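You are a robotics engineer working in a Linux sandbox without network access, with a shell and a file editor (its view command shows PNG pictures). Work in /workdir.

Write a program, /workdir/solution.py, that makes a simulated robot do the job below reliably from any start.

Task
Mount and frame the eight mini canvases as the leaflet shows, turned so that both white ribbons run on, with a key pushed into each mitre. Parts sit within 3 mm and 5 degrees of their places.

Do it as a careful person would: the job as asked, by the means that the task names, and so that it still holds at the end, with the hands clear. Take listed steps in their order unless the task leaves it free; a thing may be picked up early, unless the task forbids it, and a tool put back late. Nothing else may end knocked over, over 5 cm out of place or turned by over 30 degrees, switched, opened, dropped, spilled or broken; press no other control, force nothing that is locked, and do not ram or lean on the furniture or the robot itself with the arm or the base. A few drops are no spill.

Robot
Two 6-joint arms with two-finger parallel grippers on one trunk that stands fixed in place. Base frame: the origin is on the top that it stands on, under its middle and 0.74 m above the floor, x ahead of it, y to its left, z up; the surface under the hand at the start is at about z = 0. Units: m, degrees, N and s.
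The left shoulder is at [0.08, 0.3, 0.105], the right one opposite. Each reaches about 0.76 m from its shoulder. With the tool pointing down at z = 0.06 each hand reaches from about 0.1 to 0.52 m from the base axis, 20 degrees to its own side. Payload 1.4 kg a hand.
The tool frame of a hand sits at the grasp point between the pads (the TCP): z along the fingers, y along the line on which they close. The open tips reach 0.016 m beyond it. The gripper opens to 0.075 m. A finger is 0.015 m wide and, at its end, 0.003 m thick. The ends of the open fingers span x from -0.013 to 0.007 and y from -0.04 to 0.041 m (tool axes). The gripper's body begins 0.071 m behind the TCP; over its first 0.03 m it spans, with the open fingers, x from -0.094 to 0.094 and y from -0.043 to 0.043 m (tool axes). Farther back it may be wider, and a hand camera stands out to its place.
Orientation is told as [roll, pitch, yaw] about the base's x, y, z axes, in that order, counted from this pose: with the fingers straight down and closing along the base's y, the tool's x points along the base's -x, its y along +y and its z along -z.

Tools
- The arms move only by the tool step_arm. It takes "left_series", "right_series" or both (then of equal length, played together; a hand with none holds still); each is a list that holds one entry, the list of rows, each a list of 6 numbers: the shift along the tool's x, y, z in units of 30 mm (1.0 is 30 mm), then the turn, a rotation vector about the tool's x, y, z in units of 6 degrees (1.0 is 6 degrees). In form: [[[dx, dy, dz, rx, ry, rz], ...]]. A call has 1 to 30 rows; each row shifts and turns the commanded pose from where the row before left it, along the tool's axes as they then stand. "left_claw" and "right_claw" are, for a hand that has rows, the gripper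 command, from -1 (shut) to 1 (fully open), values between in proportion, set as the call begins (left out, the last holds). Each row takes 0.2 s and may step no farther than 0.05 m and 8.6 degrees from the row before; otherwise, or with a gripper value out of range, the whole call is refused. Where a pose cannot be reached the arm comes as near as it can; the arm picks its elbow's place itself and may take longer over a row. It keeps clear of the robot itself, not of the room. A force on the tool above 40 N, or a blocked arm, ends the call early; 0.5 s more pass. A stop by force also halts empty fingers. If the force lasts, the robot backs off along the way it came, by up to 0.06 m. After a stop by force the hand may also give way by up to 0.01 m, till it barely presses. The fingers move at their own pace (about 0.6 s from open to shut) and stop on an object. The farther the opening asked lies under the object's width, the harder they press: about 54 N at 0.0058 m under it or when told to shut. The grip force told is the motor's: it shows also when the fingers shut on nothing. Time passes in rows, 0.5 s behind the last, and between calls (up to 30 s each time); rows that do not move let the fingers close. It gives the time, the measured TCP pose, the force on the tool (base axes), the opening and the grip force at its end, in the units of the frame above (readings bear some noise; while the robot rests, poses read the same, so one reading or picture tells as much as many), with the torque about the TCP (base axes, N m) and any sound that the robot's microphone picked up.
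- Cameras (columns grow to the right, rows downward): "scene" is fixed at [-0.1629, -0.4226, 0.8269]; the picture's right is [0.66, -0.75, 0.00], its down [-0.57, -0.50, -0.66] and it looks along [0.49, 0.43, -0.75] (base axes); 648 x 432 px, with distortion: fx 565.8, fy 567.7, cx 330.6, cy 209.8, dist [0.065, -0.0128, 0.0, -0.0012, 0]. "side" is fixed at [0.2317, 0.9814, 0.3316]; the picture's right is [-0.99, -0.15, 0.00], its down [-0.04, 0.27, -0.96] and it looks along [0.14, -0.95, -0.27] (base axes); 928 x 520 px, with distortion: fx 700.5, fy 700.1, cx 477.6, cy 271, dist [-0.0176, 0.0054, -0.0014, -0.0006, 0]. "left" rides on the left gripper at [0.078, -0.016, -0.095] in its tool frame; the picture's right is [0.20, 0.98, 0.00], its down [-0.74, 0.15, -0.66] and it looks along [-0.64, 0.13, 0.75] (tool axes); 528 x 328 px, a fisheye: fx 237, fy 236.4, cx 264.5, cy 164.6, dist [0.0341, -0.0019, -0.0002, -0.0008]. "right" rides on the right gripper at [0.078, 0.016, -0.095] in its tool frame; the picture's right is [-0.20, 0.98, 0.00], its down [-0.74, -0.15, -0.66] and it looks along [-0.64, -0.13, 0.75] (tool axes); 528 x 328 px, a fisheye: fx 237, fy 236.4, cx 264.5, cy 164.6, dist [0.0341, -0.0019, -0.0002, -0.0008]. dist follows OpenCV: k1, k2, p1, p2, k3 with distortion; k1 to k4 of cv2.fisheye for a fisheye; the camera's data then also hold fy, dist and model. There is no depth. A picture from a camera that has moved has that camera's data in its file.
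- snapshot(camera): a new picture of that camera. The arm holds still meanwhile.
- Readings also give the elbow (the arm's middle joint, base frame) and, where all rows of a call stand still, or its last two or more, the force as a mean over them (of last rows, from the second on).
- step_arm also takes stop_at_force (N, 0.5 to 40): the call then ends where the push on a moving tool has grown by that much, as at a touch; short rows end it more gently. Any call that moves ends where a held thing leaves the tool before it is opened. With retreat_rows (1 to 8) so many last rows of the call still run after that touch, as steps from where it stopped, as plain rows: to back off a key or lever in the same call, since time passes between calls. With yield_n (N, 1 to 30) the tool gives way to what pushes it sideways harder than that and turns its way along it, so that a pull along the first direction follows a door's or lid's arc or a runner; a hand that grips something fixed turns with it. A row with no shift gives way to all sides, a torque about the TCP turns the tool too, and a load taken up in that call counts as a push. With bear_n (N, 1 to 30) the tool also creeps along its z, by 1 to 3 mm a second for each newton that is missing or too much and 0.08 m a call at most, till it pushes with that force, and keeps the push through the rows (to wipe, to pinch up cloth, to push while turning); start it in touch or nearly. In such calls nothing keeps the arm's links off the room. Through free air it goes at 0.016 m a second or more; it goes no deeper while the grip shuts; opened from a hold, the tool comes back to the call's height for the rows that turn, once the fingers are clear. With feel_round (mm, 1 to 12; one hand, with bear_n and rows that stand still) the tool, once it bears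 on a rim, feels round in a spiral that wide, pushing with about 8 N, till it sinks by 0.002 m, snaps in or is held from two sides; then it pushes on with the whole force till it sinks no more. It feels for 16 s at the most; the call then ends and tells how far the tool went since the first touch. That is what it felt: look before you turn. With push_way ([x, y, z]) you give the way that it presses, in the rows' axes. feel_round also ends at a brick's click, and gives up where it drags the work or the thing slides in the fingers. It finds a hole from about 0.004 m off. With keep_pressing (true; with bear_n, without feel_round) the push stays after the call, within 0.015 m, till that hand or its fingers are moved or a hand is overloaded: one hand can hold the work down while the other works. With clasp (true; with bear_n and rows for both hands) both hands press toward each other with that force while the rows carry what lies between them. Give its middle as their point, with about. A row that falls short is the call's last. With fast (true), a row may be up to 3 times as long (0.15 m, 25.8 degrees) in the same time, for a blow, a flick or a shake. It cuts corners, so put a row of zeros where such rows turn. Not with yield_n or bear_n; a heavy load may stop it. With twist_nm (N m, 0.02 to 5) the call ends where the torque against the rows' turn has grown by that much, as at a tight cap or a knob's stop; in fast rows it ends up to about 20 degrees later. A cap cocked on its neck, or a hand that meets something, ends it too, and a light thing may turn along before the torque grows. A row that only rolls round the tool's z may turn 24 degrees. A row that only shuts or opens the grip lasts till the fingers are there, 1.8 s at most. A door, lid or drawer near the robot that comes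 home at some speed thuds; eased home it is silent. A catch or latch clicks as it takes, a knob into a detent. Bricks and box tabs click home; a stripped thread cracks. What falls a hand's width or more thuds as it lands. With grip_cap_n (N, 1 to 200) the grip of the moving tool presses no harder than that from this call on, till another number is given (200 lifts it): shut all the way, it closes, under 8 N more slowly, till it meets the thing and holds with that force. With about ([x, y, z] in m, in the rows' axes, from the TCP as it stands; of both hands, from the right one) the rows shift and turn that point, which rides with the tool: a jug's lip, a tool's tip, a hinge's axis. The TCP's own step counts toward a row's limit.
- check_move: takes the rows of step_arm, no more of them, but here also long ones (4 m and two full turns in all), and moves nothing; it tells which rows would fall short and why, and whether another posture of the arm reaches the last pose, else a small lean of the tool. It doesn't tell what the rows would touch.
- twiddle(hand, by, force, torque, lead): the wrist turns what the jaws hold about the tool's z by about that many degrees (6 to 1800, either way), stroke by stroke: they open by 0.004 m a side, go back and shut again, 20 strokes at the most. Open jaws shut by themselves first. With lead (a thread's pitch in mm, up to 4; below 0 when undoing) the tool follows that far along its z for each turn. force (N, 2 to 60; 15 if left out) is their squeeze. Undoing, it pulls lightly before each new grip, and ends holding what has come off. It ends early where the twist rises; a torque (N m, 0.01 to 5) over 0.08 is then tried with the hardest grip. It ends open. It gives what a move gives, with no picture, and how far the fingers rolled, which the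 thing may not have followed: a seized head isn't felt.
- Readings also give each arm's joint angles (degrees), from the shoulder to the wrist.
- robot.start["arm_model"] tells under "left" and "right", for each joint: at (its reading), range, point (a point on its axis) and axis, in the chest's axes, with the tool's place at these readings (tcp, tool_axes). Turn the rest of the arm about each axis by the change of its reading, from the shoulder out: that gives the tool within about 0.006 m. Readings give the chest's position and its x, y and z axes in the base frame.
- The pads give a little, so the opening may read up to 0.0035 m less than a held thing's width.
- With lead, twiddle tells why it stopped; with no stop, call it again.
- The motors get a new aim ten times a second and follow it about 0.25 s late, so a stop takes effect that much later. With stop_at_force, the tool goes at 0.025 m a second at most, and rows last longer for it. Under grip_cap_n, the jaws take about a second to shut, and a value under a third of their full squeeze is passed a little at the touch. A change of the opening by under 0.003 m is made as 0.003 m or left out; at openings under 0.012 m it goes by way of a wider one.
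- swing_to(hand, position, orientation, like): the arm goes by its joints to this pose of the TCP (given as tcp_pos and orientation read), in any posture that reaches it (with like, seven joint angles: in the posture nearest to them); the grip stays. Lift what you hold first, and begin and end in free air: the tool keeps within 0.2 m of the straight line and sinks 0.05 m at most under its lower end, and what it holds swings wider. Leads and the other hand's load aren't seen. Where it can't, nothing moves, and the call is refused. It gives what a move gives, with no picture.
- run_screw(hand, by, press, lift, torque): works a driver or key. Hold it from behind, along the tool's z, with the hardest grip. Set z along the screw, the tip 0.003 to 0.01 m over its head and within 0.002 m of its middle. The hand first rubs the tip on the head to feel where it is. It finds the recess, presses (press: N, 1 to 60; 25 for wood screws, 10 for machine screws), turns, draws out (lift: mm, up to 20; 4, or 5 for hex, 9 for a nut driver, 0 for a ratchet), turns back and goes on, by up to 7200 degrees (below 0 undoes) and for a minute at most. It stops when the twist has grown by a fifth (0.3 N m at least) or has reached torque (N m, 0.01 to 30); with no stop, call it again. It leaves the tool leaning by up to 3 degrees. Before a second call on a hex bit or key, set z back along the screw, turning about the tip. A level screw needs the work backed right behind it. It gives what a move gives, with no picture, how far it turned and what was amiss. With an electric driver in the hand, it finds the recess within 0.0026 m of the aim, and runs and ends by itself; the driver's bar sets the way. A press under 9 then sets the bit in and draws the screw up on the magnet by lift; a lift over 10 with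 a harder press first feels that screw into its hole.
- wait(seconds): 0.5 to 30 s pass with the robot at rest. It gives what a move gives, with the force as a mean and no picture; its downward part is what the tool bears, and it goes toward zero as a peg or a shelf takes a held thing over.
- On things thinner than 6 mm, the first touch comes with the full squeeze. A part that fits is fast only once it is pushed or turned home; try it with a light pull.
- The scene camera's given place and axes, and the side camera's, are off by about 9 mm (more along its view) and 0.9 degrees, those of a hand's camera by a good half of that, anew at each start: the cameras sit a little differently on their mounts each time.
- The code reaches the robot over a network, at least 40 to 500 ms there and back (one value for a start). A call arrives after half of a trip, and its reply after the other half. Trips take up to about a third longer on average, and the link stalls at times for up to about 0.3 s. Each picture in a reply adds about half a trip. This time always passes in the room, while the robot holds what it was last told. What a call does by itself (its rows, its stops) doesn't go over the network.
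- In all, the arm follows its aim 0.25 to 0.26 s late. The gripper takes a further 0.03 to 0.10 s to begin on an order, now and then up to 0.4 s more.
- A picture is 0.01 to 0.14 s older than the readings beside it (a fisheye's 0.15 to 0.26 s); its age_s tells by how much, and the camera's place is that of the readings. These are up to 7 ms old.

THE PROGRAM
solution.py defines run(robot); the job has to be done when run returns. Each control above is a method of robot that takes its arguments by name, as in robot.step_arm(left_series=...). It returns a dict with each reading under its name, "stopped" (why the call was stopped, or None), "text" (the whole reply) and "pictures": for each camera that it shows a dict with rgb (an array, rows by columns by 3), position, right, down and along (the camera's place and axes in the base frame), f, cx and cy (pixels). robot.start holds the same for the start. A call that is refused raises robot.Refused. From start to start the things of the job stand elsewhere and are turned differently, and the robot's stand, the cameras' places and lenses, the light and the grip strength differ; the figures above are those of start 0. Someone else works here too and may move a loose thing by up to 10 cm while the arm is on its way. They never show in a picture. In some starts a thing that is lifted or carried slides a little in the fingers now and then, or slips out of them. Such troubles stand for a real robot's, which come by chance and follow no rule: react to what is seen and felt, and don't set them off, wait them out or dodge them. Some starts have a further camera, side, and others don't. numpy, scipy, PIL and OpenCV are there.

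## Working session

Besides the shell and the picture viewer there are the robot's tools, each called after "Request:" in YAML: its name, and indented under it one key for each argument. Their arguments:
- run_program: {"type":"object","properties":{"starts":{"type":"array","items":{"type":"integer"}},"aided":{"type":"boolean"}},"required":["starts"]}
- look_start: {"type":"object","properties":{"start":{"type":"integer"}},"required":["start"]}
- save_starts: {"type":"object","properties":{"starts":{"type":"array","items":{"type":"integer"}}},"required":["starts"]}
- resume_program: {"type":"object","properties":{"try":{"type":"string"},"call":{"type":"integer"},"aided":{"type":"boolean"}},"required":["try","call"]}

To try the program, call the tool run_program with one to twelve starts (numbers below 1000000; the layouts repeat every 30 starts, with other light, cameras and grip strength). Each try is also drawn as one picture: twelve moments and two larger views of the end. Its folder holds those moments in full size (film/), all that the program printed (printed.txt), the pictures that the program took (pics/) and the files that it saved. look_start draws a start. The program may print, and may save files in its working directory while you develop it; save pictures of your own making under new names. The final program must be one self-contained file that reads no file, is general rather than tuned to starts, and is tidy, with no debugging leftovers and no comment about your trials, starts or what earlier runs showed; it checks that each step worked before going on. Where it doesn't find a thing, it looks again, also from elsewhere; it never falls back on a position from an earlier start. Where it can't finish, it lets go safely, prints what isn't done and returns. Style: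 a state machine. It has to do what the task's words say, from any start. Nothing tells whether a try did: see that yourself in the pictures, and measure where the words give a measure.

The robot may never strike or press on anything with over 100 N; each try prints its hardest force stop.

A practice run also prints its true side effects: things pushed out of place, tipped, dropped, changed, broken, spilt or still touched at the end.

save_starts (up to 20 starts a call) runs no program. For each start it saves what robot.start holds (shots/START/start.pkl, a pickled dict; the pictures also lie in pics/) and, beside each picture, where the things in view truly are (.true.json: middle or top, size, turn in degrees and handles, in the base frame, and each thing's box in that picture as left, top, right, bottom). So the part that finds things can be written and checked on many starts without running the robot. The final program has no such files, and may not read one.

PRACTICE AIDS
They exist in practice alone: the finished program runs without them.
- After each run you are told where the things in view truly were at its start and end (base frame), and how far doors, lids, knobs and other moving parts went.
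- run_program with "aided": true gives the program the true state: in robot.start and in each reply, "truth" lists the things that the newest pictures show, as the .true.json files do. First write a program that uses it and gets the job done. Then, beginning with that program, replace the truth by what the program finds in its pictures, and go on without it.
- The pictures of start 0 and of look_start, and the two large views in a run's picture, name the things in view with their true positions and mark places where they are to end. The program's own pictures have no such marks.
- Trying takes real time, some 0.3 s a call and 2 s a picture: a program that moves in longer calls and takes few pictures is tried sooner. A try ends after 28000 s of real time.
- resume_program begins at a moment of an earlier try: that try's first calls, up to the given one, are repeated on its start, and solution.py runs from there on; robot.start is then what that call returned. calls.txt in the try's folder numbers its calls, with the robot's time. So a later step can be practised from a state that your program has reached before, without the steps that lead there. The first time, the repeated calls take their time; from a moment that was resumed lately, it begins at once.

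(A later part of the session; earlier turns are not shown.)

```bash
cd /workdir; cat src/l_job.py
```

```text
# --------------------------------------------------------------------------------------
# The job, as a state machine: each state is a method that returns the next one
# --------------------------------------------------------------------------------------

# How a part goes in: the height over its seat at which it may first touch, how closely it is aimed, how far the
# shoulder then dips it, the height under which it has entered, and how far outside its seat it is aimed.
Entry = collections.namedtuple("Entry", "touch tolerance depth entered wide")
ENTRIES = {"canvas": Entry(0.0083, 0.0006, 0.0045, 0.0065, 0), "key": Entry(0.010, 0.0003, 0.0045, 0.0082, 0),
           "first bar": Entry(0.017, 0.0006, 0.006, 0.0148, 0), "last bar": Entry(0.020, 0.0007, 0.008, 0.0148, 0.0017)}
AIM_OFFSETS = np.array([(0, 0), (0, 0), (0, 0.7), (0, -0.7), (0.6, 0), (-0.6, 0)]) * MM
AIM_HEIGHT = 0.0045
BOARD_PLAY = spread((0.4, 0.4, 0), (0, 0, 0.08))  # how far a push may shift the board in its jig
SEAT_PLAY = spread((0.12, 0.12, 0.02), (0.01, 0.01, 0.04))  # and a part on its seat
FULL_SQUEEZE, LIGHT_SQUEEZE = 200, 12  # a key that is not held by its ends would be squeezed out
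EASY = 1.5  # the cost of a carry beyond which a detour is weighed
HARD = 2.5  # and beyond which awkward grips are
MOST_SETBACKS, MOST_TROUBLES, MOST_STATES = 20, 60, 2000


class Job:
    """`part` is the part being dealt with, `carry` the plan for it and `stage` the kind of part whose turn it is."""

    def __init__(self, robot):
        self.scene = Scene(robot)
        self.survey = self.part = self.carry = None
        self.stage, self.looks_left, self.misses, self.troubles = "canvas", 14, 0, 0
        self.dropped = set()

    def run(self):
        state = self.wake
        for _ in range(MOST_STATES):
            try:
                state = state()
            except Exception as trouble:  # whatever cuts a step short, the job goes on from where things stand
                print(f"The step '{state.__name__}' was cut short: {trouble!r}")
                self.troubles += 1
                state = self.recover if self.troubles < MOST_TROUBLES else None
            if state is None:
                break
        self.finish()

    @property
    def arm(self):
        return self.carry.arm

    # Getting to know the room

    def wake(self):
        scene = self.scene
        for arm in scene.arms:
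            mounted = scene.find_mount(arm, Picture(scene.robot.start["pictures"][arm.name]))
            arm.resume()
            park(scene, arm)
            if not mounted:
                arm.set_fingers(FULL_OPENING)
                scene.find_mount(arm, scene.snapshot(arm))
        self.survey = Survey(scene)
        return self.find_board

    def find_board(self):
        scene, survey = self.scene, self.survey
        for looks in range(24):
            if looks % 8 == 0:
                survey.want(np.array([0.33, 0]), 0.25)
            arm = survey.move_on(scene.arms)
            view = View(scene, arm, scene.snapshot(arm))
            T, score = view.guess_board()
            if score > 0.4 and scene.place_board(arm, view.picture, T, least=0.82 - 0.006 * looks):
                return self.calibrate
            survey.note(view)
            if score > 0.45:
                survey.want(T[:3, 3], 0.1)
        return None

    def calibrate(self):
        """Each hand looks at the board, which ties the arms' true poses to it."""
        for arm in sorted(self.scene.arms, key=lambda arm: -abs(arm.q - PARKED).max()):
            for _ in range(3):
                self.survey.wanted[:] = 0
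                self.survey.want(self.scene.board.pose[:3, 3], 0.1)
                if self.scene.board in self.take_in(self.survey.move_on([arm])):
                    break
        self.survey.want(self.scene.board.pose[:3, 3], 0.35)
        return self.search

    def search(self):
        if not self.looks_left or all(part.pose is not None for part in self.scene.parts):
            return self.choose
        self.looks_left -= 1
        self.take_in(self.survey.move_on(self.scene.arms))
        return self.search

    def take_in(self, arm, doubted=()):
        """Takes a picture, forgets the parts that are not where they were, and finds unknown ones.

        Gives the parts that the picture confirms. Those that are `doubted` are checked more closely.
        """
        scene, picture = self.scene, self.scene.snapshot(arm)
        for part, leeway in doubted:
            scene.recheck(arm, picture, part, leeway)
        seen = set(scene.observe(arm, picture, scene.nearby(arm, 0.3)))
        view = View(scene, arm, picture)
        for part, _ in doubted:
            if scene.seat_under(part, 8, 10) is None and not Finder(view, part).agrees():
                seen.discard(part)
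            elif part not in seen:
                seen.update(scene.observe(arm, picture, [part], least=0.25))
        for part in scene.nearby(arm, 0.3)[1:]:
            part.absences = 0 if part in seen else part.absences + Finder(view, part).is_gone()
            if part.absences > (0 if part.seat is None else 2):
                self.lose(part)
        for part in reversed(scene.parts):
            if part.pose is None and Finder(view, part).find(part in self.dropped):
                seen.add(part)
            if part in seen and part.material == "bar":
                Finder(view, part).orient_bar(part in self.dropped)
        self.survey.note(view)
        self.survey.note_leaflet(view)
        return seen

    def lose(self, part, fallen=False):
        """Forgets where a part is, and calls for a search round its last place.

        One that has fallen may be mistaken for others of its kind, or may have knocked them over.
        """
        self.survey.want(self.scene.board.pose[:3, 3], 0.35, 0.02)
        self.survey.want(part.place()[:3, 3], 0.08)
        if fallen or part.seat is not None or part.setbacks > 1:
            self.dropped.update(other for other in self.scene.parts if other.name == part.name)
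        if part.holder:
            part.holder.load = None
        part.pose = part.holder = part.seat = None
        part.absences = 0
        part.question()
        self.looks_left = 8

    # Deciding what to do next

    def plan(self, part, detour=False):
        """The easiest carry for a part: to a seat or, where that is hard or a detour is asked for, to a free spot."""
        spots = functools.cache(lambda: self.survey.free_spots(part))
        for awkward in (False, True):
            planner = Planner(self.scene, part, self.scene.free_seats(part), awkward)
            carry = planner.direct()
            if detour or carry.cost > EASY + part.detours:
                staged = planner.by_way_of(*spots())
                carry = staged if detour or staged.cost + part.detours < carry.cost else carry
            if part.holder or carry.cost < HARD - 0.5 * part.setbacks:
                break
        return carry

    def rank(self, part):
        """What lies on other things or might topple is first, then what is easiest."""
        cost = Planner(self.scene, part, self.scene.free_seats(part)).direct().cost
        return lies_flat(part.pose) and part.size[2] < 0.03 or part.setbacks > 5, cost + part.setbacks

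    def choose(self):
        """Keeps to the leaflet's order: canvases, then bars, then keys."""
        todo = [part for part in self.scene.parts if part.seat is None]
        if not todo or todo[0].kind != self.stage:
            return self.inspect
        todo = [part for part in todo if part.kind == self.stage and part.setbacks < MOST_SETBACKS]
        if not todo:
            return None
        missing = [part for part in todo if part.pose is None and part in self.dropped and part.setbacks < 4]
        known = [part for part in todo if part.pose is not None and not missing]
        for self.part in sorted(known, key=self.rank):
            if self.part.looks and self.part.votes < 0.9:
                return self.examine
            self.carry = self.plan(self.part)
            if np.isfinite(self.carry.cost):
                return self.approach
        stuck = [part for part in known if part.setbacks > 2 and lies_flat(part.pose)]
        for self.part, length in itertools.product(stuck, DRAG_LENGTHS):
            self.carry = Planner(self.scene, self.part, []).dragging(length)
            if np.isfinite(self.carry.cost):
                return self.drag
        for part in missing or todo:
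            part.setbacks += 3
            if part.pose is not None:
                self.lose(part)
            elif part.setbacks > 3:
                self.dropped.add(part)
        self.survey.want(self.scene.board.pose[:3, 3], 0.45, 0.3)
        self.looks_left = 12
        return self.search

    def examine(self):
        """Looks at one end of a bar, to tell how it lies."""
        part = self.part
        part.looks -= 1
        self.survey.wanted[:] = 0
        self.survey.want(apply(part.pose, ((-1) ** part.looks * (part.size[0] - 0.015), 0, 0)), 0.02)
        self.take_in(self.survey.move_on(self.scene.arms))
        return self.search if part.pose is None else self.choose

    # Taking a part

    def grip_pose(self):
        return self.part.pose @ self.carry.grip

    def leeway(self, opening):
        """How far the hand may stray on its way down before it meets the part, or something else."""
        q = self.arm.joints(pick_poses(self.grip_pose()))
        outside = -1 if np.isnan(q).any() else Room(self.scene, self.arm, [self.part]).gaps(q, opening).min()
        return min(outside, (opening - grip_width(self.part, self.carry.grip)) / 2 - 0.001)

    def grip_error(self):
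        return to_vector(inv(self.grip_pose()) @ self.arm.tool())

    def approach(self):
        """Goes over the part and makes sure that it is still there."""
        scene, arm, part, planned = self.scene, self.arm, self.part, self.part.pose
        park(scene, scene.other(arm))
        arm.resume()
        opening = max(grip_width(part, self.carry.grip) + np.array(PICK_GAPS),
                      key=lambda opening: self.leeway(opening) + 0.1 * opening)
        travel(scene, arm, arm.joints(pick_poses(self.grip_pose())[0]), opening)
        if arm.opening < opening - 0.001:  # the fingers leave out small changes
            arm.set_fingers(opening + 0.004)
            arm.set_fingers(opening)
        scene.belief.loosen(part, FALLEN / 9 if planned[2, 3] > 0.002 else lying(1, 1))
        if part not in self.take_in(arm, [(part, lying(6, 0.8 / part.size[0] ** 0.7))]):
            part.setbacks += 1
            if part.pose is not None:
                self.lose(part)
            return self.search
        part.seat = scene.seat_under(part, 1.5, 2)
        if part.seat is not None:
            return self.choose
        change = to_vector(inv(planned) @ part.pose)
        if max(np.linalg.norm(change[:3]) / 0.012, np.linalg.norm(change[3:]) / (8 * DEG)) > 1 \
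                or self.leeway(opening) < TIGHT_GAP / 2:
            part.setbacks += 1
            return self.choose
        return self.descend

    def descend(self):
        """Brings the open fingers round the part. Where there is little room, they are first centred just over it."""
        scene, arm, part = self.scene, self.arm, self.part
        for _ in range(3 * (self.leeway(arm.opening) < 0.0055)):
            arm.glide(self.grip_pose() @ shift(z=-0.02), 0.4)
            look(scene, arm)
            if abs(self.grip_error()[1]) < 0.0012:
                break
        _, near, there = pick_poses(self.grip_pose())
        arm.follow(np.vstack([arm.line(near), arm.line(there, near)]), 0.4)
        tolerance = np.array((2, 3, 1.5) if part.kind == "key" else (3, 3, 2)) * MM
        for tries in range(4):
            scene.belief.loosen(part, lying(0.5, 0.5))
            if part not in self.take_in(arm, [(part, lying(3, 0.4 / part.size[0] ** 0.7))]):
                break
            error = self.grip_error()
            if (abs(error[:3]) < tolerance * (1 + tries * (0.3 if self.carry.seat is None else 0.1))).all():
                return self.grip
            if np.linalg.norm(error[:3]) > 0.015 or np.linalg.norm(error[3:]) > 25 * DEG:
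                break
            arm.glide(self.grip_pose() @ shift(*-0.3 * error[:3]), 0.25, free=False)
        part.setbacks += 1
        self.rise(arm)
        return self.search

    def grip(self):
        arm, part = self.arm, self.part
        opening = arm.opening
        most = grip_width(part, self.carry.grip)
        least = most if is_square(part, self.carry.grip) else 0.55 * min(most, 2 * part.size[1])
        arm.shut(LIGHT_SQUEEZE if part.kind == "key" and not is_square(part, self.carry.grip) else FULL_SQUEEZE)
        if not least - 0.0025 < arm.opening + PAD_GIVE < most + 0.0025:
            arm.set_fingers(opening)
            self.rise(arm)
            self.scene.belief.loosen(part, lying(4, 4))
            part.setbacks += 1
            return self.choose
        attach(arm, part)
        self.misses = 0
        return self.lift

    def drag(self):
        """Draws a part that no grip can reach into the open, with the shut fingers bearing on its top."""
        scene, arm, part, bearing = self.scene, self.arm, self.part, shift(z=-0.007)
        park(scene, scene.other(arm))
        arm.resume()
        travel(scene, arm, arm.joints(pick_poses(self.grip_pose())[0]), 0)
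        look(scene, arm)
        arm.glide(pick_poses(self.grip_pose())[1], 0.4)
        if part in look(scene, arm):
            for T in (part.pose, self.carry.goal):
                arm.glide(bearing @ T @ self.carry.grip, 0.25, free=False)
        self.rise(arm)
        part.setbacks += 1
        self.lose(part)
        return self.search

    def rise(self, arm, height=0.05):
        """Goes straight up or, where the arm is too short for that, back along the fingers."""
        try:
            arm.glide(shift(z=height) @ arm.tool(), 0.4, free=False)
        except NoWay:
            arm.glide(arm.tool() @ shift(z=-height), 0.4, free=False)

    def lift(self):
        if self.carry.seat is not None and miss(self.part, self.seat_error()) < 0.002:
            return self.ease_in
        self.rise(self.arm)
        look(self.scene, self.arm)
        return self.bring

    # Bringing it to its place

    def bring(self):
        """Carries the part over its goal, planned anew for the way it sits in the fingers."""
        scene, part = self.scene, self.part
        arm, carry = part.holder, self.plan(part, detour=self.misses >= len(AIM_OFFSETS))
        if not np.isfinite(carry.cost):
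            part.setbacks += 1
            self.put_down(arm)
            return self.search
        self.carry, held = carry, part.pose
        travel(scene, arm, arm.joints(place_poses(carry.goal @ inv(held))[0]))
        look(scene, arm)
        if np.linalg.norm(to_vector(inv(held) @ part.pose) / np.repeat((0.003, 4 * DEG), 3)) > 1:
            return self.bring
        return self.set_down if carry.seat is None else self.aim

    def set_down(self):
        """Leaves the part on a free spot, to be taken again with a better grip or by the other hand.

        One that is tilted there tips over its lowest edge once the fingers are drawn back.
        """
        arm, part, goal = self.arm, self.part, self.carry.goal
        near, there = (shift(z=z - SPOT_HEIGHT) @ goal @ inv(part.pose) for z in (0.012, -0.0015))
        arm.follow(np.vstack([arm.line(near), arm.line(there, near)]), 0.3, free=False)
        T, way, (_, half, height) = part.place(), int(np.sign(goal[2, 1].round(3))) * (part.roll > 0), part.size
        self.let_go(arm)
        T = flat(*apply(T, (0, -way * half, 0))[:2], np.arctan2(T[1, 0], T[0, 0])) @ shift(y=-way * height / 2)
        part.lay(part.roll + way)
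        part.assume(T, lying(4, 2))
        part.detours = 0 if way else part.detours + 1
        part.setbacks += part.detours > 2
        if way:
            part.question(2 * (part.roll % 2))
            arm.glide(arm.tool() @ shift(z=-0.03), 0.2, free=False)
        self.rise(arm)
        if self.misses >= len(AIM_OFFSETS) or way and part.colour and not part.roll:  # its ribbon has to be seen anew
            self.lose(part, fallen=True)
        self.take_in(arm)
        return self.search if part.pose is None else self.choose

    def let_go(self, arm):
        part, opening = arm.load, arm.finger_gap() + RELEASE_GAP
        detach(arm, spread(0.5, 0.5))
        arm.set_fingers(opening)
        return part

    def put_down(self, arm):
        """Lowers a part that can go nowhere till it rests on what is under it."""
        part = arm.load
        points = np.vstack(skin(part.shape, 150)[:2])
        T = resting(part.place()[None].copy(), points, Room(self.scene, arm).low)[0]
        with contextlib.suppress(Interrupted):
            arm.glide(T @ inv(part.pose), 0.3, free=False)
        if arm.load:
            self.let_go(arm)
            self.lose(part, fallen=True)
        self.rise(arm)

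    # Putting it on

    def seat_pose(self, part, seat):
        """Where a seat is. A key's goes with the two bars that form its slot."""
        T = self.scene.board.pose @ seat
        bars = [bar for bar in self.scene.parts if part.kind == "key" and bar.material == "bar"
                and bar.seat is not None and box_distance(T[None, :3, 3], [bar.box()])[0] < 0.01]
        shifts = [to_vector(inv(T) @ bar.pose @ inv(bar.seat) @ seat) for bar in bars]
        return T @ from_vector(np.mean(shifts, 0)) if bars else T

    def seat_error(self):
        return to_vector(inv(self.seat_pose(self.part, self.carry.seat)) @ self.part.place())

    def entry(self):
        """A bar that goes between others has to pass their mitres before it gets to its dowels."""
        if self.part.material != "bar":
            return ENTRIES[self.part.kind]
        placed = {bar.kind for bar in self.scene.parts if bar.material == "bar" and bar.seat is not None}
        return ENTRIES["last bar" if placed - {self.part.kind} else "first bar"]

    def has_entered(self):
        """Goes by the highest corner, less what the pictures leave unsure of the tilt."""
        error = self.seat_error()
        return error[2] + max(abs(error[[4, 3]]) @ self.part.size[:2] - 0.001, 0) < self.entry().entered

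    def aim(self):
        """Holds the part just over its seat, corrects by sight till it would land right, and dips it."""
        arm, part, entry = self.arm, self.part, self.entry()
        offset = shift(*AIM_OFFSETS[self.misses] + (0, entry.wide), entry.touch)

        def target():
            return self.seat_pose(part, self.carry.seat) @ offset

        way_down = arm.line(target() @ shift(z=0.016) @ inv(part.pose))
        arm.follow(np.vstack([way_down, above(arm, target(), AIM_HEIGHT)]), 0.25)
        arm.resume()
        for nudges in range(10):
            look(self.scene, arm)
            error, rates, angle = landing(arm, target())
            height = (inv(target()) @ part.place())[2, 3]
            if miss(part, error) < entry.tolerance * (1 + nudges / 10) or nudges == 9:
                break
            change = best_nudge(part, error, rates)
            change[1] = -0.3 * DEG * (height < 0.002)
            arm.nudge(change)
        dip(arm, angle * (height + entry.depth) / height if height > 0.001 else DEG)
        look(self.scene, arm, YIELD)
        return self.ease_in

    def push(self, goal):
        """Drives the part toward a pose in its seat's axes, and looks where it has got to."""
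        scene, part = self.scene, self.part
        self.arm.glide(self.seat_pose(part, self.carry.seat) @ goal @ inv(part.pose), 0.15, free=False)
        placed = [other for other in scene.parts if other.seat is not None]
        scene.belief.jolt([scene.board] + placed, BOARD_PLAY)
        for other in placed:
            scene.belief.loosen(other, SEAT_PLAY)
        look(scene, self.arm, YIELD)

    def ease_in(self):
        """Pushes gently till the part has entered. One that was aimed wide first slides inward over its dowels."""
        for inward, down in [(0.0035, 0.004)] * (self.entry().wide > 0) + [(0, 0.009)]:
            if not self.has_entered():
                self.push(shift(y=-inward, z=self.seat_error()[2] - down))
        return self.press if self.has_entered() else self.withdraw

    def press(self):
        """Pushes the part home. A bar that jams is let go, since pulling it out would lift the board."""
        for pushes in range(4):
            self.push(shift(z=-0.003 * (pushes + 1)))
            if self.seat_error()[2] < 0.0012 + 0.0004 * pushes:
                return self.release
            if not self.has_entered():
                return self.withdraw
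        return self.release if self.part.material == "bar" and self.part.setbacks < 4 else self.withdraw

    def withdraw(self):
        """Lifts a part that does not go in, to be aimed anew."""
        arm, part, entry = self.arm, self.part, self.entry()
        if part.kind == "key" and self.seat_error()[2] > 0.6 * entry.touch:
            correct_distance(part, entry.touch - 0.3 * MM - self.seat_error()[2])
        self.misses += 1
        self.rise(arm, entry.touch + 0.008 - self.seat_error()[2])
        if self.misses % 3:
            return self.aim
        part.setbacks += 1
        self.rise(arm, 0.025)
        return self.bring

    def release(self):
        arm, part = self.arm, self.part
        self.let_go(arm)
        part.seat = self.carry.seat
        self.rise(arm, PLACE_HOVER)
        self.check_seats(arm, [part])
        return self.search if part.pose is None else self.choose

    # Checking

    def check_seats(self, arm, parts):
        """Gives the parts that a look confirms. One that is seen off its seat twice running has to be done again."""
        scene = self.scene
        seen = self.take_in(arm, [(part, spread(2, 0.25 / part.size[0] ** 0.7)) for part in parts])
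        for part in [part for part in parts if part in seen and part.seat is not None]:
            part.doubts = (scene.seat_under(part, 2.5, 4) is None) * (part.doubts + 1)
            if part.doubts == 1:
                part.assume(scene.board.pose @ part.seat, spread(0.5, 0.5), scene.board)
                seen.discard(part)
            elif part.doubts:
                part.seat, part.doubts = None, 0
                part.setbacks += 2
        return seen

    def inspect(self):
        """After each stage, all that has been put on is looked over."""
        scene = self.scene
        unseen = {part for part in scene.parts if part.seat is not None}
        for looks in range(6):
            if unseen and (looks < 4 or any(part.doubts for part in unseen)):
                self.survey.wanted[:] = 0
                for part in unseen:
                    self.survey.want(part.pose[:3, 3], 0.03)
                unseen -= self.check_seats(self.survey.move_on(scene.arms), unseen)
                unseen = {part for part in unseen if part.seat is not None}
        todo = [part for part in scene.parts if part.seat is None]
        if not todo:
            return None
        self.stage = todo[0].kind
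        return self.choose

    # When a move has been cut short

    def recover(self):
        """Finds out whether the part is still held, gets the hand clear, and goes on from there."""
        scene = self.scene
        for arm in scene.arms:
            arm.resume()
        if self.survey is None or scene.board.pose is None:
            return self.find_board if self.survey else self.wake
        if self.part:
            self.part.setbacks += 1
            self.misses += 1
        for arm in scene.arms:
            if arm.has_dropped():
                self.lose(arm.load, fallen=True)
            if arm.tool()[2, 3] < 0.07:
                with contextlib.suppress(Interrupted):
                    self.rise(arm, 0.04)
            if arm.load and arm.load.setbacks < MOST_SETBACKS:
                return self.bring
            if arm.load:
                self.put_down(arm)
        return self.search

    def finish(self):
        for arm in self.scene.arms:
            with contextlib.suppress(Interrupted):
                if arm.load:
                    self.put_down(arm)
                park(self.scene, arm)
        left = [part.name for part in self.scene.parts if part.seat is None]
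        print("Not done: " + ", ".join(left) if left else "All canvases, bars and keys are in place.")


def run(robot):
    Job(robot).run()
```

```bash
cd /workdir; cat src/j_views.py; cat src/g_scene.py
```

```text
# --------------------------------------------------------------------------------------
# Looking the table over
# --------------------------------------------------------------------------------------

CELL = 0.005  # of maps of the table
COARSE = 3  # pixels to a ray, where a whole picture is foreseen
SURVEY_OPENING = 0.012
TIPPING_MARGIN, SLANT = 10 * DEG, 11 * DEG


def grid(xs, ys, z=0.0):
    return np.stack([*np.meshgrid(xs, ys, indexing="ij"), np.full((len(xs), len(ys)), z)], -1)


def grown(mask, pixels):
    disc = cv2.getStructuringElement(cv2.MORPH_ELLIPSE, (2 * pixels + 1, 2 * pixels + 1))
    return cv2.dilate(mask.astype(np.uint8), disc) > 0


def balanced_hsv(rgb, table):
    """Hue, saturation and value of colours, in a light in which the table is white."""
    return cv2.cvtColor((rgb / table).astype(np.float32), cv2.COLOR_RGB2HSV)


def behind(eye, points, boxes, balls=np.zeros((0, 4))):
    """Which points are hidden from the eye by one of the boxes or balls."""
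    lines, hidden = points - eye, np.zeros(len(points), bool)
    for T, half in boxes:
        start, along = apply(inv(T), eye), lines @ T[:3, :3] + 1e-12
        a, b = (-start - half) / along, (half - start) / along
        hidden |= np.maximum(np.minimum(a, b).max(1), 0) < np.minimum(np.maximum(a, b).min(1), 1)
    centres = balls[:, :3] - eye
    ahead = unit(lines) @ centres.T
    return hidden | ((ahead > 0) & ((centres ** 2).sum(1) - ahead ** 2 < balls[:, 3] ** 2)).any(1)


class View:
    """A hand camera's picture and what it should show. The table is in sight where it is `clear`."""

    def __init__(self, scene, arm, picture):
        self.scene, self.arm, self.picture = scene, arm, picture
        picture.pose = arm.camera()
        pixels = picture.lattice(COARSE)
        self.rays = picture.rays(pixels.reshape(-1, 2))
        eye, rays = picture.pose[:3, 3], self.rays @ picture.pose[:3, :3].T
        points = eye + rays * (eye[2] / np.maximum(-rays[:, 2:], 1e-3))
        room, own = Room(scene, arm), arm_balls(arm, arm.q[None], np.zeros((0, 4)))[0]
        hidden = behind(eye, points, room.robot[::2] + room.robot[1:2], np.vstack([own[:8], room.other[0]]))
        hidden |= np.isfinite(look_along(picture.pose, self.rays, scene.hiding(arm)[:1])[0])
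        hidden |= ~picture.inside(pixels.reshape(-1, 2)) | (np.linalg.norm(points - eye, axis=1) > 0.6)
        self.past_robot = ~grown(self.enlarged(hidden), 2)
        if scene.board.pose is not None:
            hidden |= behind(eye, points, room.tall)
        self.clear = ~grown(self.enlarged(hidden), 2)
        self.renderings = {}
        soft = cv2.GaussianBlur(picture.rgb, (0, 0), 0.7)
        ground = soft[self.clear & self.enlarged(np.isinf(self.foreseen()[0]))]
        grey = ground[np.ptp(ground, axis=1) < 0.2 * ground.max(1)]
        self.hsv = balanced_hsv(soft, np.median(grey if len(grey) > 500 else soft.reshape(-1, 3), 0))

    def foreseen(self, but=None):
        """For each ray, the depth and the colour (hue, saturation, value) that the known things give."""
        depth, colours = np.full(len(self.rays), np.inf), np.zeros((len(self.rays), 3), np.float32)
        for body in self.scene.known():
            if body is not but:
                if body not in self.renderings:
                    self.renderings[body] = look_along(self.picture.pose, self.rays, [(body.shape, body.place())])
                nearer = self.renderings[body][0] < depth
                depth[nearer], colours[nearer] = (values[nearer] for values in self.renderings[body])
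        return depth, balanced_hsv(colours[None], MATERIALS["table"][0])[0]

    def enlarged(self, values):
        """From one value a ray to one a pixel."""
        width, height = self.picture.size
        values = values.reshape(-(-height // COARSE), -1, *values.shape[1:])
        return values.repeat(COARSE, 0).repeat(COARSE, 1)[:height, :width]

    def shows(self, points):
        return self.picture.lookup(self.picture.pixels(points), self.clear)

    def guess_board(self):
        """Where the table, as seen from above, looks most like the board, and how much so."""
        def tones(rgb):
            return np.sqrt(cv2.GaussianBlur(rgb, (0, 0), 0.8))

        plan = grid(*(np.arange(CELL / 2 - half, half, CELL) for half in (0.11, 0.175)))
        eye = shift(z=50)
        _, pattern = look_along(eye, unit(plan.reshape(-1, 3) - eye[:3, 3]), [(board_shape(), np.eye(4))])
        pattern, n = pattern.reshape(plan.shape), 110
        middle = self.picture.pose[:2, 3]
        points = grid(*(middle[:, None] + np.arange(-n, n + 1) * CELL), PLINTH_TOP)
        top, shown = self.picture.sample(self.picture.pixels(points)), self.shows(points)
        top[~shown] = np.median(self.picture.rgb[self.clear], 0)
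        guesses = []
        for yaw in range(-88, 90, 4):
            turned = cv2.warpAffine(top, cv2.getRotationMatrix2D((n, n), -yaw, 1), top.shape[:2],
                                    borderMode=cv2.BORDER_REPLICATE)
            scores = cv2.matchTemplate(tones(turned), tones(pattern), cv2.TM_CCOEFF_NORMED)
            best = np.unravel_index(scores.argmax(), scores.shape)
            offset = (best + (np.array(pattern.shape[:2]) - 1) / 2 - n) * CELL
            guesses.append((flat(*middle, yaw * DEG) @ shift(*offset), scores[best]))
        return max(guesses, key=lambda guess: guess[1])


def sharpness(eye, points):
    """How well things on the table show from the eye, from 0 to 1."""
    distance = np.linalg.norm(points - eye, axis=-1)
    return np.clip((0.52 - distance * np.sqrt(distance / eye[..., 2])) / 0.2, 0, 1)


class Survey:
    """Chooses the postures to look from. `wanted` tells how much each of the `spots` calls for a look."""

    def __init__(self, scene):
        self.scene = scene
        spots = grid(np.arange(-0.04, 0.8, 0.025), np.arange(-1, 1, 0.025)).reshape(-1, 3)
        reach = np.min([np.linalg.norm(spots - shoulder(arm.side), axis=1) for arm in scene.arms], 0)
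        self.spots = spots[reach < 0.74]
        self.wanted = np.zeros(len(self.spots))
        self.map = grid(np.arange(-0.05, 0.75, CELL), np.arange(-0.9, 0.9, CELL))
        self.bare = np.zeros(self.map.shape[:2], bool)
        self.leaflet_votes = np.zeros(len(LEAFLET_PLACES))
        self.outlooks = {arm: self.sample_outlooks(arm) for arm in scene.arms}

    def sample_outlooks(self, arm):
        """Random postures with the hand high and the camera looking down, and how well each shows each spot."""
        low, high = np.array([(-110, -35, 45, 40, 45, -112), (110, 50, 130, 85, 135, 112)]) * DEG
        q = np.random.default_rng(0).uniform(low, high, (8000, 6))
        balls, cameras = arm_balls(arm, q, hand_balls(FULL_OPENING, arm.side)), forward(q, arm.side) @ arm.mount
        good = ((balls[:, 8:, 2] - balls[:, 8:, 3]).min(1) > 0.08) & (cameras[:, 2, 2] < -0.68)
        q, cameras = q[good][:1200], cameras[good][:1200]
        lens = Picture(self.scene.robot.start["pictures"][arm.name])
        pixels = lens.lattice(1)
        depth, _ = look_along(arm.mount, lens.rays(pixels.reshape(-1, 2)), [(hand_shape(SURVEY_OPENING), np.eye(4))])
        clear = ~grown(np.isfinite(depth).reshape(pixels.shape[:2]) | ~lens.inside(pixels), 22)
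        return q, np.array([lens.lookup(lens.project(apply(inv(T), self.spots)), clear)
                            * sharpness(T[:3, 3], self.spots) for T in cameras], np.float32)

    def want(self, middle, radius, weight=1.0):
        """Calls for looks round a place."""
        wanted = weight * np.exp(-0.5 * (np.linalg.norm(self.spots[:, :2] - middle[:2], axis=1) / radius) ** 2)
        self.wanted = np.maximum(self.wanted, wanted * (box_distance(self.spots, bench_boxes(self.scene)) > 0))

    def move_on(self, arms):
        """Takes one of the arms to where its camera shows most of what is wanted, and returns it."""
        options = []
        for arm in arms:
            q, coverage = self.outlooks[arm]
            effort = abs(q - arm.q).max(1) + abs(self.scene.other(arm).q - PARKED).max()
            gains = coverage @ self.wanted / (1 + effort / (400 * DEG))
            gains *= Room(self.scene, arm, parked=True).gaps(q, FULL_OPENING) > 0.025
            options += [(gains[i], arm, i) for i in np.argsort(-gains)[:8]]
        for _, arm, i in sorted(options, key=lambda option: -option[0]):
            q, coverage = self.outlooks[arm]
            park(self.scene, self.scene.other(arm))
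            self.wanted *= 1 - 0.4 * coverage[i]
            coverage[i] = 0
            try:
                travel(self.scene, arm, q[i], SURVEY_OPENING)
                return arm
            except NoWay:
                continue
        raise NoWay

    def note(self, view):
        """Takes in what a view shows. Spots where something unexplained lies stay wanted."""
        picture, eye = view.picture, view.picture.pose[:3, 3]
        covered = view.enlarged(np.isfinite(view.foreseen()[0]))
        bare = (view.hsv[..., 1] < 0.13) & (abs(view.hsv[..., 2] - 1) < 0.55) & view.clear & ~covered
        settled = ~grown(~(bare | grown(covered, 4)), 2) & view.clear
        self.wanted *= 1 - 0.8 * picture.lookup(picture.pixels(self.spots), settled) * sharpness(eye, self.spots)
        self.bare |= picture.lookup(picture.pixels(self.map), bare) & (sharpness(eye, self.map) > 0.2)

    def note_leaflet(self, view):
        """Narrows down where the leaflet stands, by where its white margins could show against the table."""
        picture, plane = view.picture, self.scene.board.pose @ LEAFLET_PLANE
        for sign, place in itertools.product((1, -1), range(len(LEAFLET_PLACES))):
            edge = LEAFLET_PLACES[place] + sign * LEAFLET_HALF
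            points = grid(edge + sign * np.array([-7, -5, 5, 8, 12]) * MM, np.linspace(0.011, 0.07, 12))
            points = apply(plane, points[..., [2, 0, 1]])
            pixels, distance = picture.pixels(points), np.linalg.norm(points[0, 0] - picture.pose[:3, 3])
            if picture.lookup(pixels, view.past_robot).all() and distance < 0.42:
                tones = np.log(picture.sample(pixels).min(-1) + 5)
                steps = tones[:2].mean(0) - tones[2:].max(0)
                self.leaflet_votes[place] += np.clip((min(steps[:2].mean(), np.median(steps)) - 0.06) / 0.08, -0.5, 1)
        self.scene.leaflet_places = LEAFLET_PLACES[self.leaflet_votes > self.leaflet_votes.max() - 1.2]

    def free_spots(self, part):
        """Poses at which a part could be set down, and what speaks against each, such as ground not seen bare.

        A part that is not upright is tilted so far that it tips onto its next face. One that has swung between
        the pads may have to be let go aslant, for the hand to stay off the table.
        """
        chance, n = np.random.default_rng(0), 6000
        poses = from_vectors(chance.uniform((0.08, -0.6, 0), (0.58, 0.6, 0), (n, 3)),
                             chance.uniform(-np.pi, np.pi, (n, 1)) * (0, 0, 1))
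        ground = grid(*(np.linspace(-half, half, int(half / 0.006) + 2) for half in np.add(part.size[:2], 0.018)))
        ground = apply(poses, ground.reshape(-1, 3)) + (0, 0, 0.002)
        cells = np.clip((ground - self.map[0, 0])[..., :2] / CELL + 0.5, 0, np.array(self.bare.shape) - 1).astype(int)
        under = box_distance(ground.reshape(-1, 3), [part.box()]).reshape(n, -1) < 0.015
        clutter = 1 - (self.bare[cells[..., 0], cells[..., 1]] | under).mean(1)
        room = Room(self.scene, self.scene.arms[0], [part])
        free = [i for i in np.flatnonzero(clutter < 0.2)[:900]
                if box_distance(ground[i], room.low + room.tall + room.robot).min() > 0][:350]
        turns = [(np.zeros(3), 6 * (part.roll > 0))]
        if part.roll:
            tilt = np.array([np.arctan2(2 * part.size[1], part.size[2]) + TIPPING_MARGIN, 0, 0])
            turns += [(way * tilt, 0) for way in ((1, -1) if part.kind == "key" or part.roll == 2 else [part.roll - 2])]
        elif part.holder:
            turns += [(way * min(SLANT, 0.012 / part.size[0]) * part.pose[1, :3], 3) for way in (1, -1)]
        spots = np.concatenate([poses[free] @ from_vector(np.r_[0, 0, 0, rotation]) for rotation, _ in turns])
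        costs = np.concatenate([10 * clutter[free] + cost for _, cost in turns])
        return shift(z=SPOT_HEIGHT) @ resting(spots, skin(part.shape, 150)[0], []), costs
# --------------------------------------------------------------------------------------
# The scene: the board and the parts, followed with the hand cameras
# --------------------------------------------------------------------------------------

ON_TABLE = spread((0, 0, 0.2), (0.08, 0.08, 0))
MODEL_ERROR = spread(0.07, 0.05)


def lying(shift_mm, turn_deg):
    """The covariance of a thing that lies on the table."""
    return ON_TABLE + spread((shift_mm, shift_mm, 0), (0, 0, turn_deg))


def sight_line(part):
    """The direction from a held part to the hand's camera, in the part's axes."""
    return unit(apply(inv(part.pose), part.holder.mount[:3, 3]) - (0, 0, part.size[2] / 2))


def model_error(body):
    """The size that a key seems to have changes too much with the light to tell its distance better than the grip."""
    distance = np.r_[0.005 * sight_line(body), 0, 0, 0] if body.holder and body.kind == "key" else np.zeros(6)
    return MODEL_ERROR + np.outer(distance, distance)


class Part(Body):
    """`seat` is its place in the board's axes, from the time that it has been put there.

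    `roll` tells by how many quarter turns it lies off upright. Its shape, size and pose go by the face that is down.
    """

    def __init__(self, belief, kind, colour=None):
        super().__init__(belief)
        self.kind, self.colour, self.seat = kind, colour, None
        self.material = colour or kind.split()[-1]
        self.name = f"{colour} canvas" if colour else kind
        self.setbacks = self.detours = self.absences = self.doubts = 0
        self.lay(0)
        self.question()

    def question(self, votes=0):
        """A bar's ends have to be looked at till enough `votes` confirm how it lies, or no `looks` are left."""
        self.votes, self.looks = votes, 4 * (self.material == "bar")

    def lay(self, roll):
        self.roll = roll % (2 if self.kind == "key" else 4)
        self.shape, self.size, self.upright_axes = part_model(self.kind, self.colour, self.roll)

    def turn_over(self):
        """Takes a bar to lie just as it does, but with its slots in the opposite face."""
        self.lay(2 - self.roll)
        self.turn_round(-self.votes)

    def turn_round(self, votes=0):
        """Takes a bar to lie where it does, but end for end."""
        self.pose, self.seat, self.votes = self.pose @ turn(2, np.pi), None, votes
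        rates = np.eye(len(self.belief.covariance))[self.block]
        self.belief.derive(self, carry_over(turn(2, np.pi)) @ rates)

    def box(self, T=None):
        x, y, height = self.size
        return (self.place() if T is None else T) @ shift(z=height / 2), (x, y, height / 2)


class Scene:
    def __init__(self, robot):
        self.robot, self.belief = robot, Belief()
        self.arms = [Arm(robot, name, self.belief) for name in ("left", "right")]
        self.board = Body(self.belief, board_shape())
        self.leaflet_places = LEAFLET_PLACES
        self.parts = [Part(self.belief, "canvas", colour) for colour in COLOURS]
        self.parts += [Part(self.belief, kind) for kind in ["long bar"] * 2 + ["short bar"] * 2 + ["key"] * 4]

    def other(self, arm):
        return self.arms[arm is self.arms[0]]

    def known(self):
        return [body for body in [self.board] + self.parts if body.pose is not None]

    def free_seats(self, part):
        """The seats that no other part has been put on or lies on."""
        board = self.board.pose
        taken = [(other.pose if other.seat is None else board @ other.seat)[:3, 3] for other in self.parts
                 if other.name == part.name and other is not part and other.pose is not None]
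        return [seat for seat in seats(part.kind, part.colour)
                if all(np.linalg.norm((board @ seat)[:3, 3] - p) > 0.015 for p in taken)]

    def seat_under(self, part, shift_mm, turn_deg):
        """The seat that a part lies on, give or take so much, or None."""
        for seat in () if part.roll else self.free_seats(part):
            error = to_vector(inv(self.board.pose @ seat) @ part.pose)
            if np.linalg.norm(error[:3]) < shift_mm * MM and np.linalg.norm(error[3:]) < turn_deg * DEG:
                return seat
        return None

    def snapshot(self, arm):
        picture = Picture(self.robot.snapshot(camera=arm.name)["pictures"][arm.name])
        picture.pose = arm.camera()
        return picture

    def find_mount(self, arm, picture):
        """Finds how the camera sits on the hand from the outline of the open fingers."""
        picture.pose = arm.nominal_mount
        lever = carry_over(arm.nominal_mount)
        fit = Fit(picture, [(hand_shape(FULL_OPENING), np.eye(4))], lever @ spread((3, 3, 6), 0.35) @ lever.T)
        if fit.shares[0] > 0.6:
            arm.mount = inv(fit.pose()) @ arm.nominal_mount
        return fit.shares[0] > 0.6

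    def place_board(self, arm, picture, T, least):
        """Tells whether the picture shows the board near T. Its blocks repeat, so T may be a place or two off."""
        def fitted(guess):
            self.board.assume(guess, lying(15, 4))
            _, fit = self.match(arm, picture, [self.board])
            return fit.shares[0], flat(*fit.pose()[:2, 3], yaw_of(fit.pose()))

        for _ in range(2):
            steps = BLOCK_PITCH * np.array([(0, 0), (1, 0), (-1, 0), (0, 1), (0, -1)])
            _, T = max((fitted(T @ shift(*step)) for step in steps), key=lambda fit: fit[0])
        self.board.assume(T, lying(15, 4))
        if not self.observe(arm, picture, [self.board], least):
            self.board.pose = None
        return self.board.pose is not None

    def hiding(self, arm, but=()):
        """What may hide things from this arm's camera."""
        things = [(hand_shape(round(arm.finger_gap(), 4)), arm.tool())]
        things += [(shade_shape(), T) for T in self.shaded_slots(arm)]
        return things + [(body.shape, body.place()) for body in self.known() if body not in but]

    def shaded_slots(self, arm):
        """The floors of the slots that this arm holds a key close over."""
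        if not arm.load or arm.load.kind != "key":
            return []
        return [T for T in self.board.pose @ seats("key")[::2] if np.linalg.norm((arm.load.place() - T)[:3, 3]) < 0.025]

    def match(self, arm, picture, bodies):
        picture.pose = arm.camera()
        rates = np.vstack([motion_rates(body, body.place()) - motion_rates(arm, body.place()) for body in bodies])
        covariance = rates @ self.belief.covariance @ rates.T + block_diag(*map(model_error, bodies))
        return rates, Fit(picture, [(body.shape, body.place()) for body in bodies], covariance,
                          self.hiding(arm, bodies))

    def observe(self, arm, picture, bodies, least=0.45):
        """Corrects the belief with those of the bodies that the picture shows, and returns them."""
        bodies, settled = list(bodies), False
        while bodies:
            rates, fit = self.match(arm, picture, bodies)
            shown = [body for body, share, count in zip(bodies, fit.shares, fit.counts) if share > least and count > 7]
            if not shown:
                break
            if len(shown) < len(fit.outlines):
                bodies = shown
                continue
            settled = settled or abs(fit.motion.reshape(-1, 6) / np.repeat((2 * MM, DEG), 3)).max() < 1
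            self.belief.update(rates, fit, firm=settled)
            if settled:
                return shown
            settled = True
        return []

    def recheck(self, arm, picture, part, leeway):
        """Tells whether the part has plainly moved, by no more than the leeway; the belief then goes with it."""
        _, tight = self.match(arm, picture, [part])
        loose = Fit(picture, tight.bodies, tight.covariance + leeway, tight.others)
        doubt = tight.covariance + np.linalg.solve(loose.covariance @ loose.information + np.eye(6), loose.covariance)
        surprise = loose.motion @ np.linalg.solve(doubt, loose.motion)
        moved = surprise > 30 and loose.counts[0] > 12 and loose.shares[0] > max(0.55, tight.shares[0] - 0.02)
        if moved:
            part.correct(loose.motion)
            self.belief.loosen(part, leeway / 4)
        return moved

    def nearby(self, arm, reach=0.24):
        """The known things near a hand's camera."""
        camera = arm.camera()[:3, 3]
        near = [part for part in self.parts if part.pose is not None
                and box_distance(camera[None], [part.box()])[0] < reach]
        return [self.board] + near


def box_distance(points, boxes):
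    """How far each point is from the nearest of the (pose, half sizes) boxes."""
    frames, halves = np.array([T for T, _ in boxes]), np.array([half for _, half in boxes])
    local = points @ frames[:, :3, :3] - frames[:, None, :3, 3] @ frames[:, :3, :3]
    beyond = abs(local) - halves[:, None]
    return (np.sqrt((np.maximum(beyond, 0) ** 2).sum(-1)) + np.minimum(beyond.max(-1), 0)).min(0)
```

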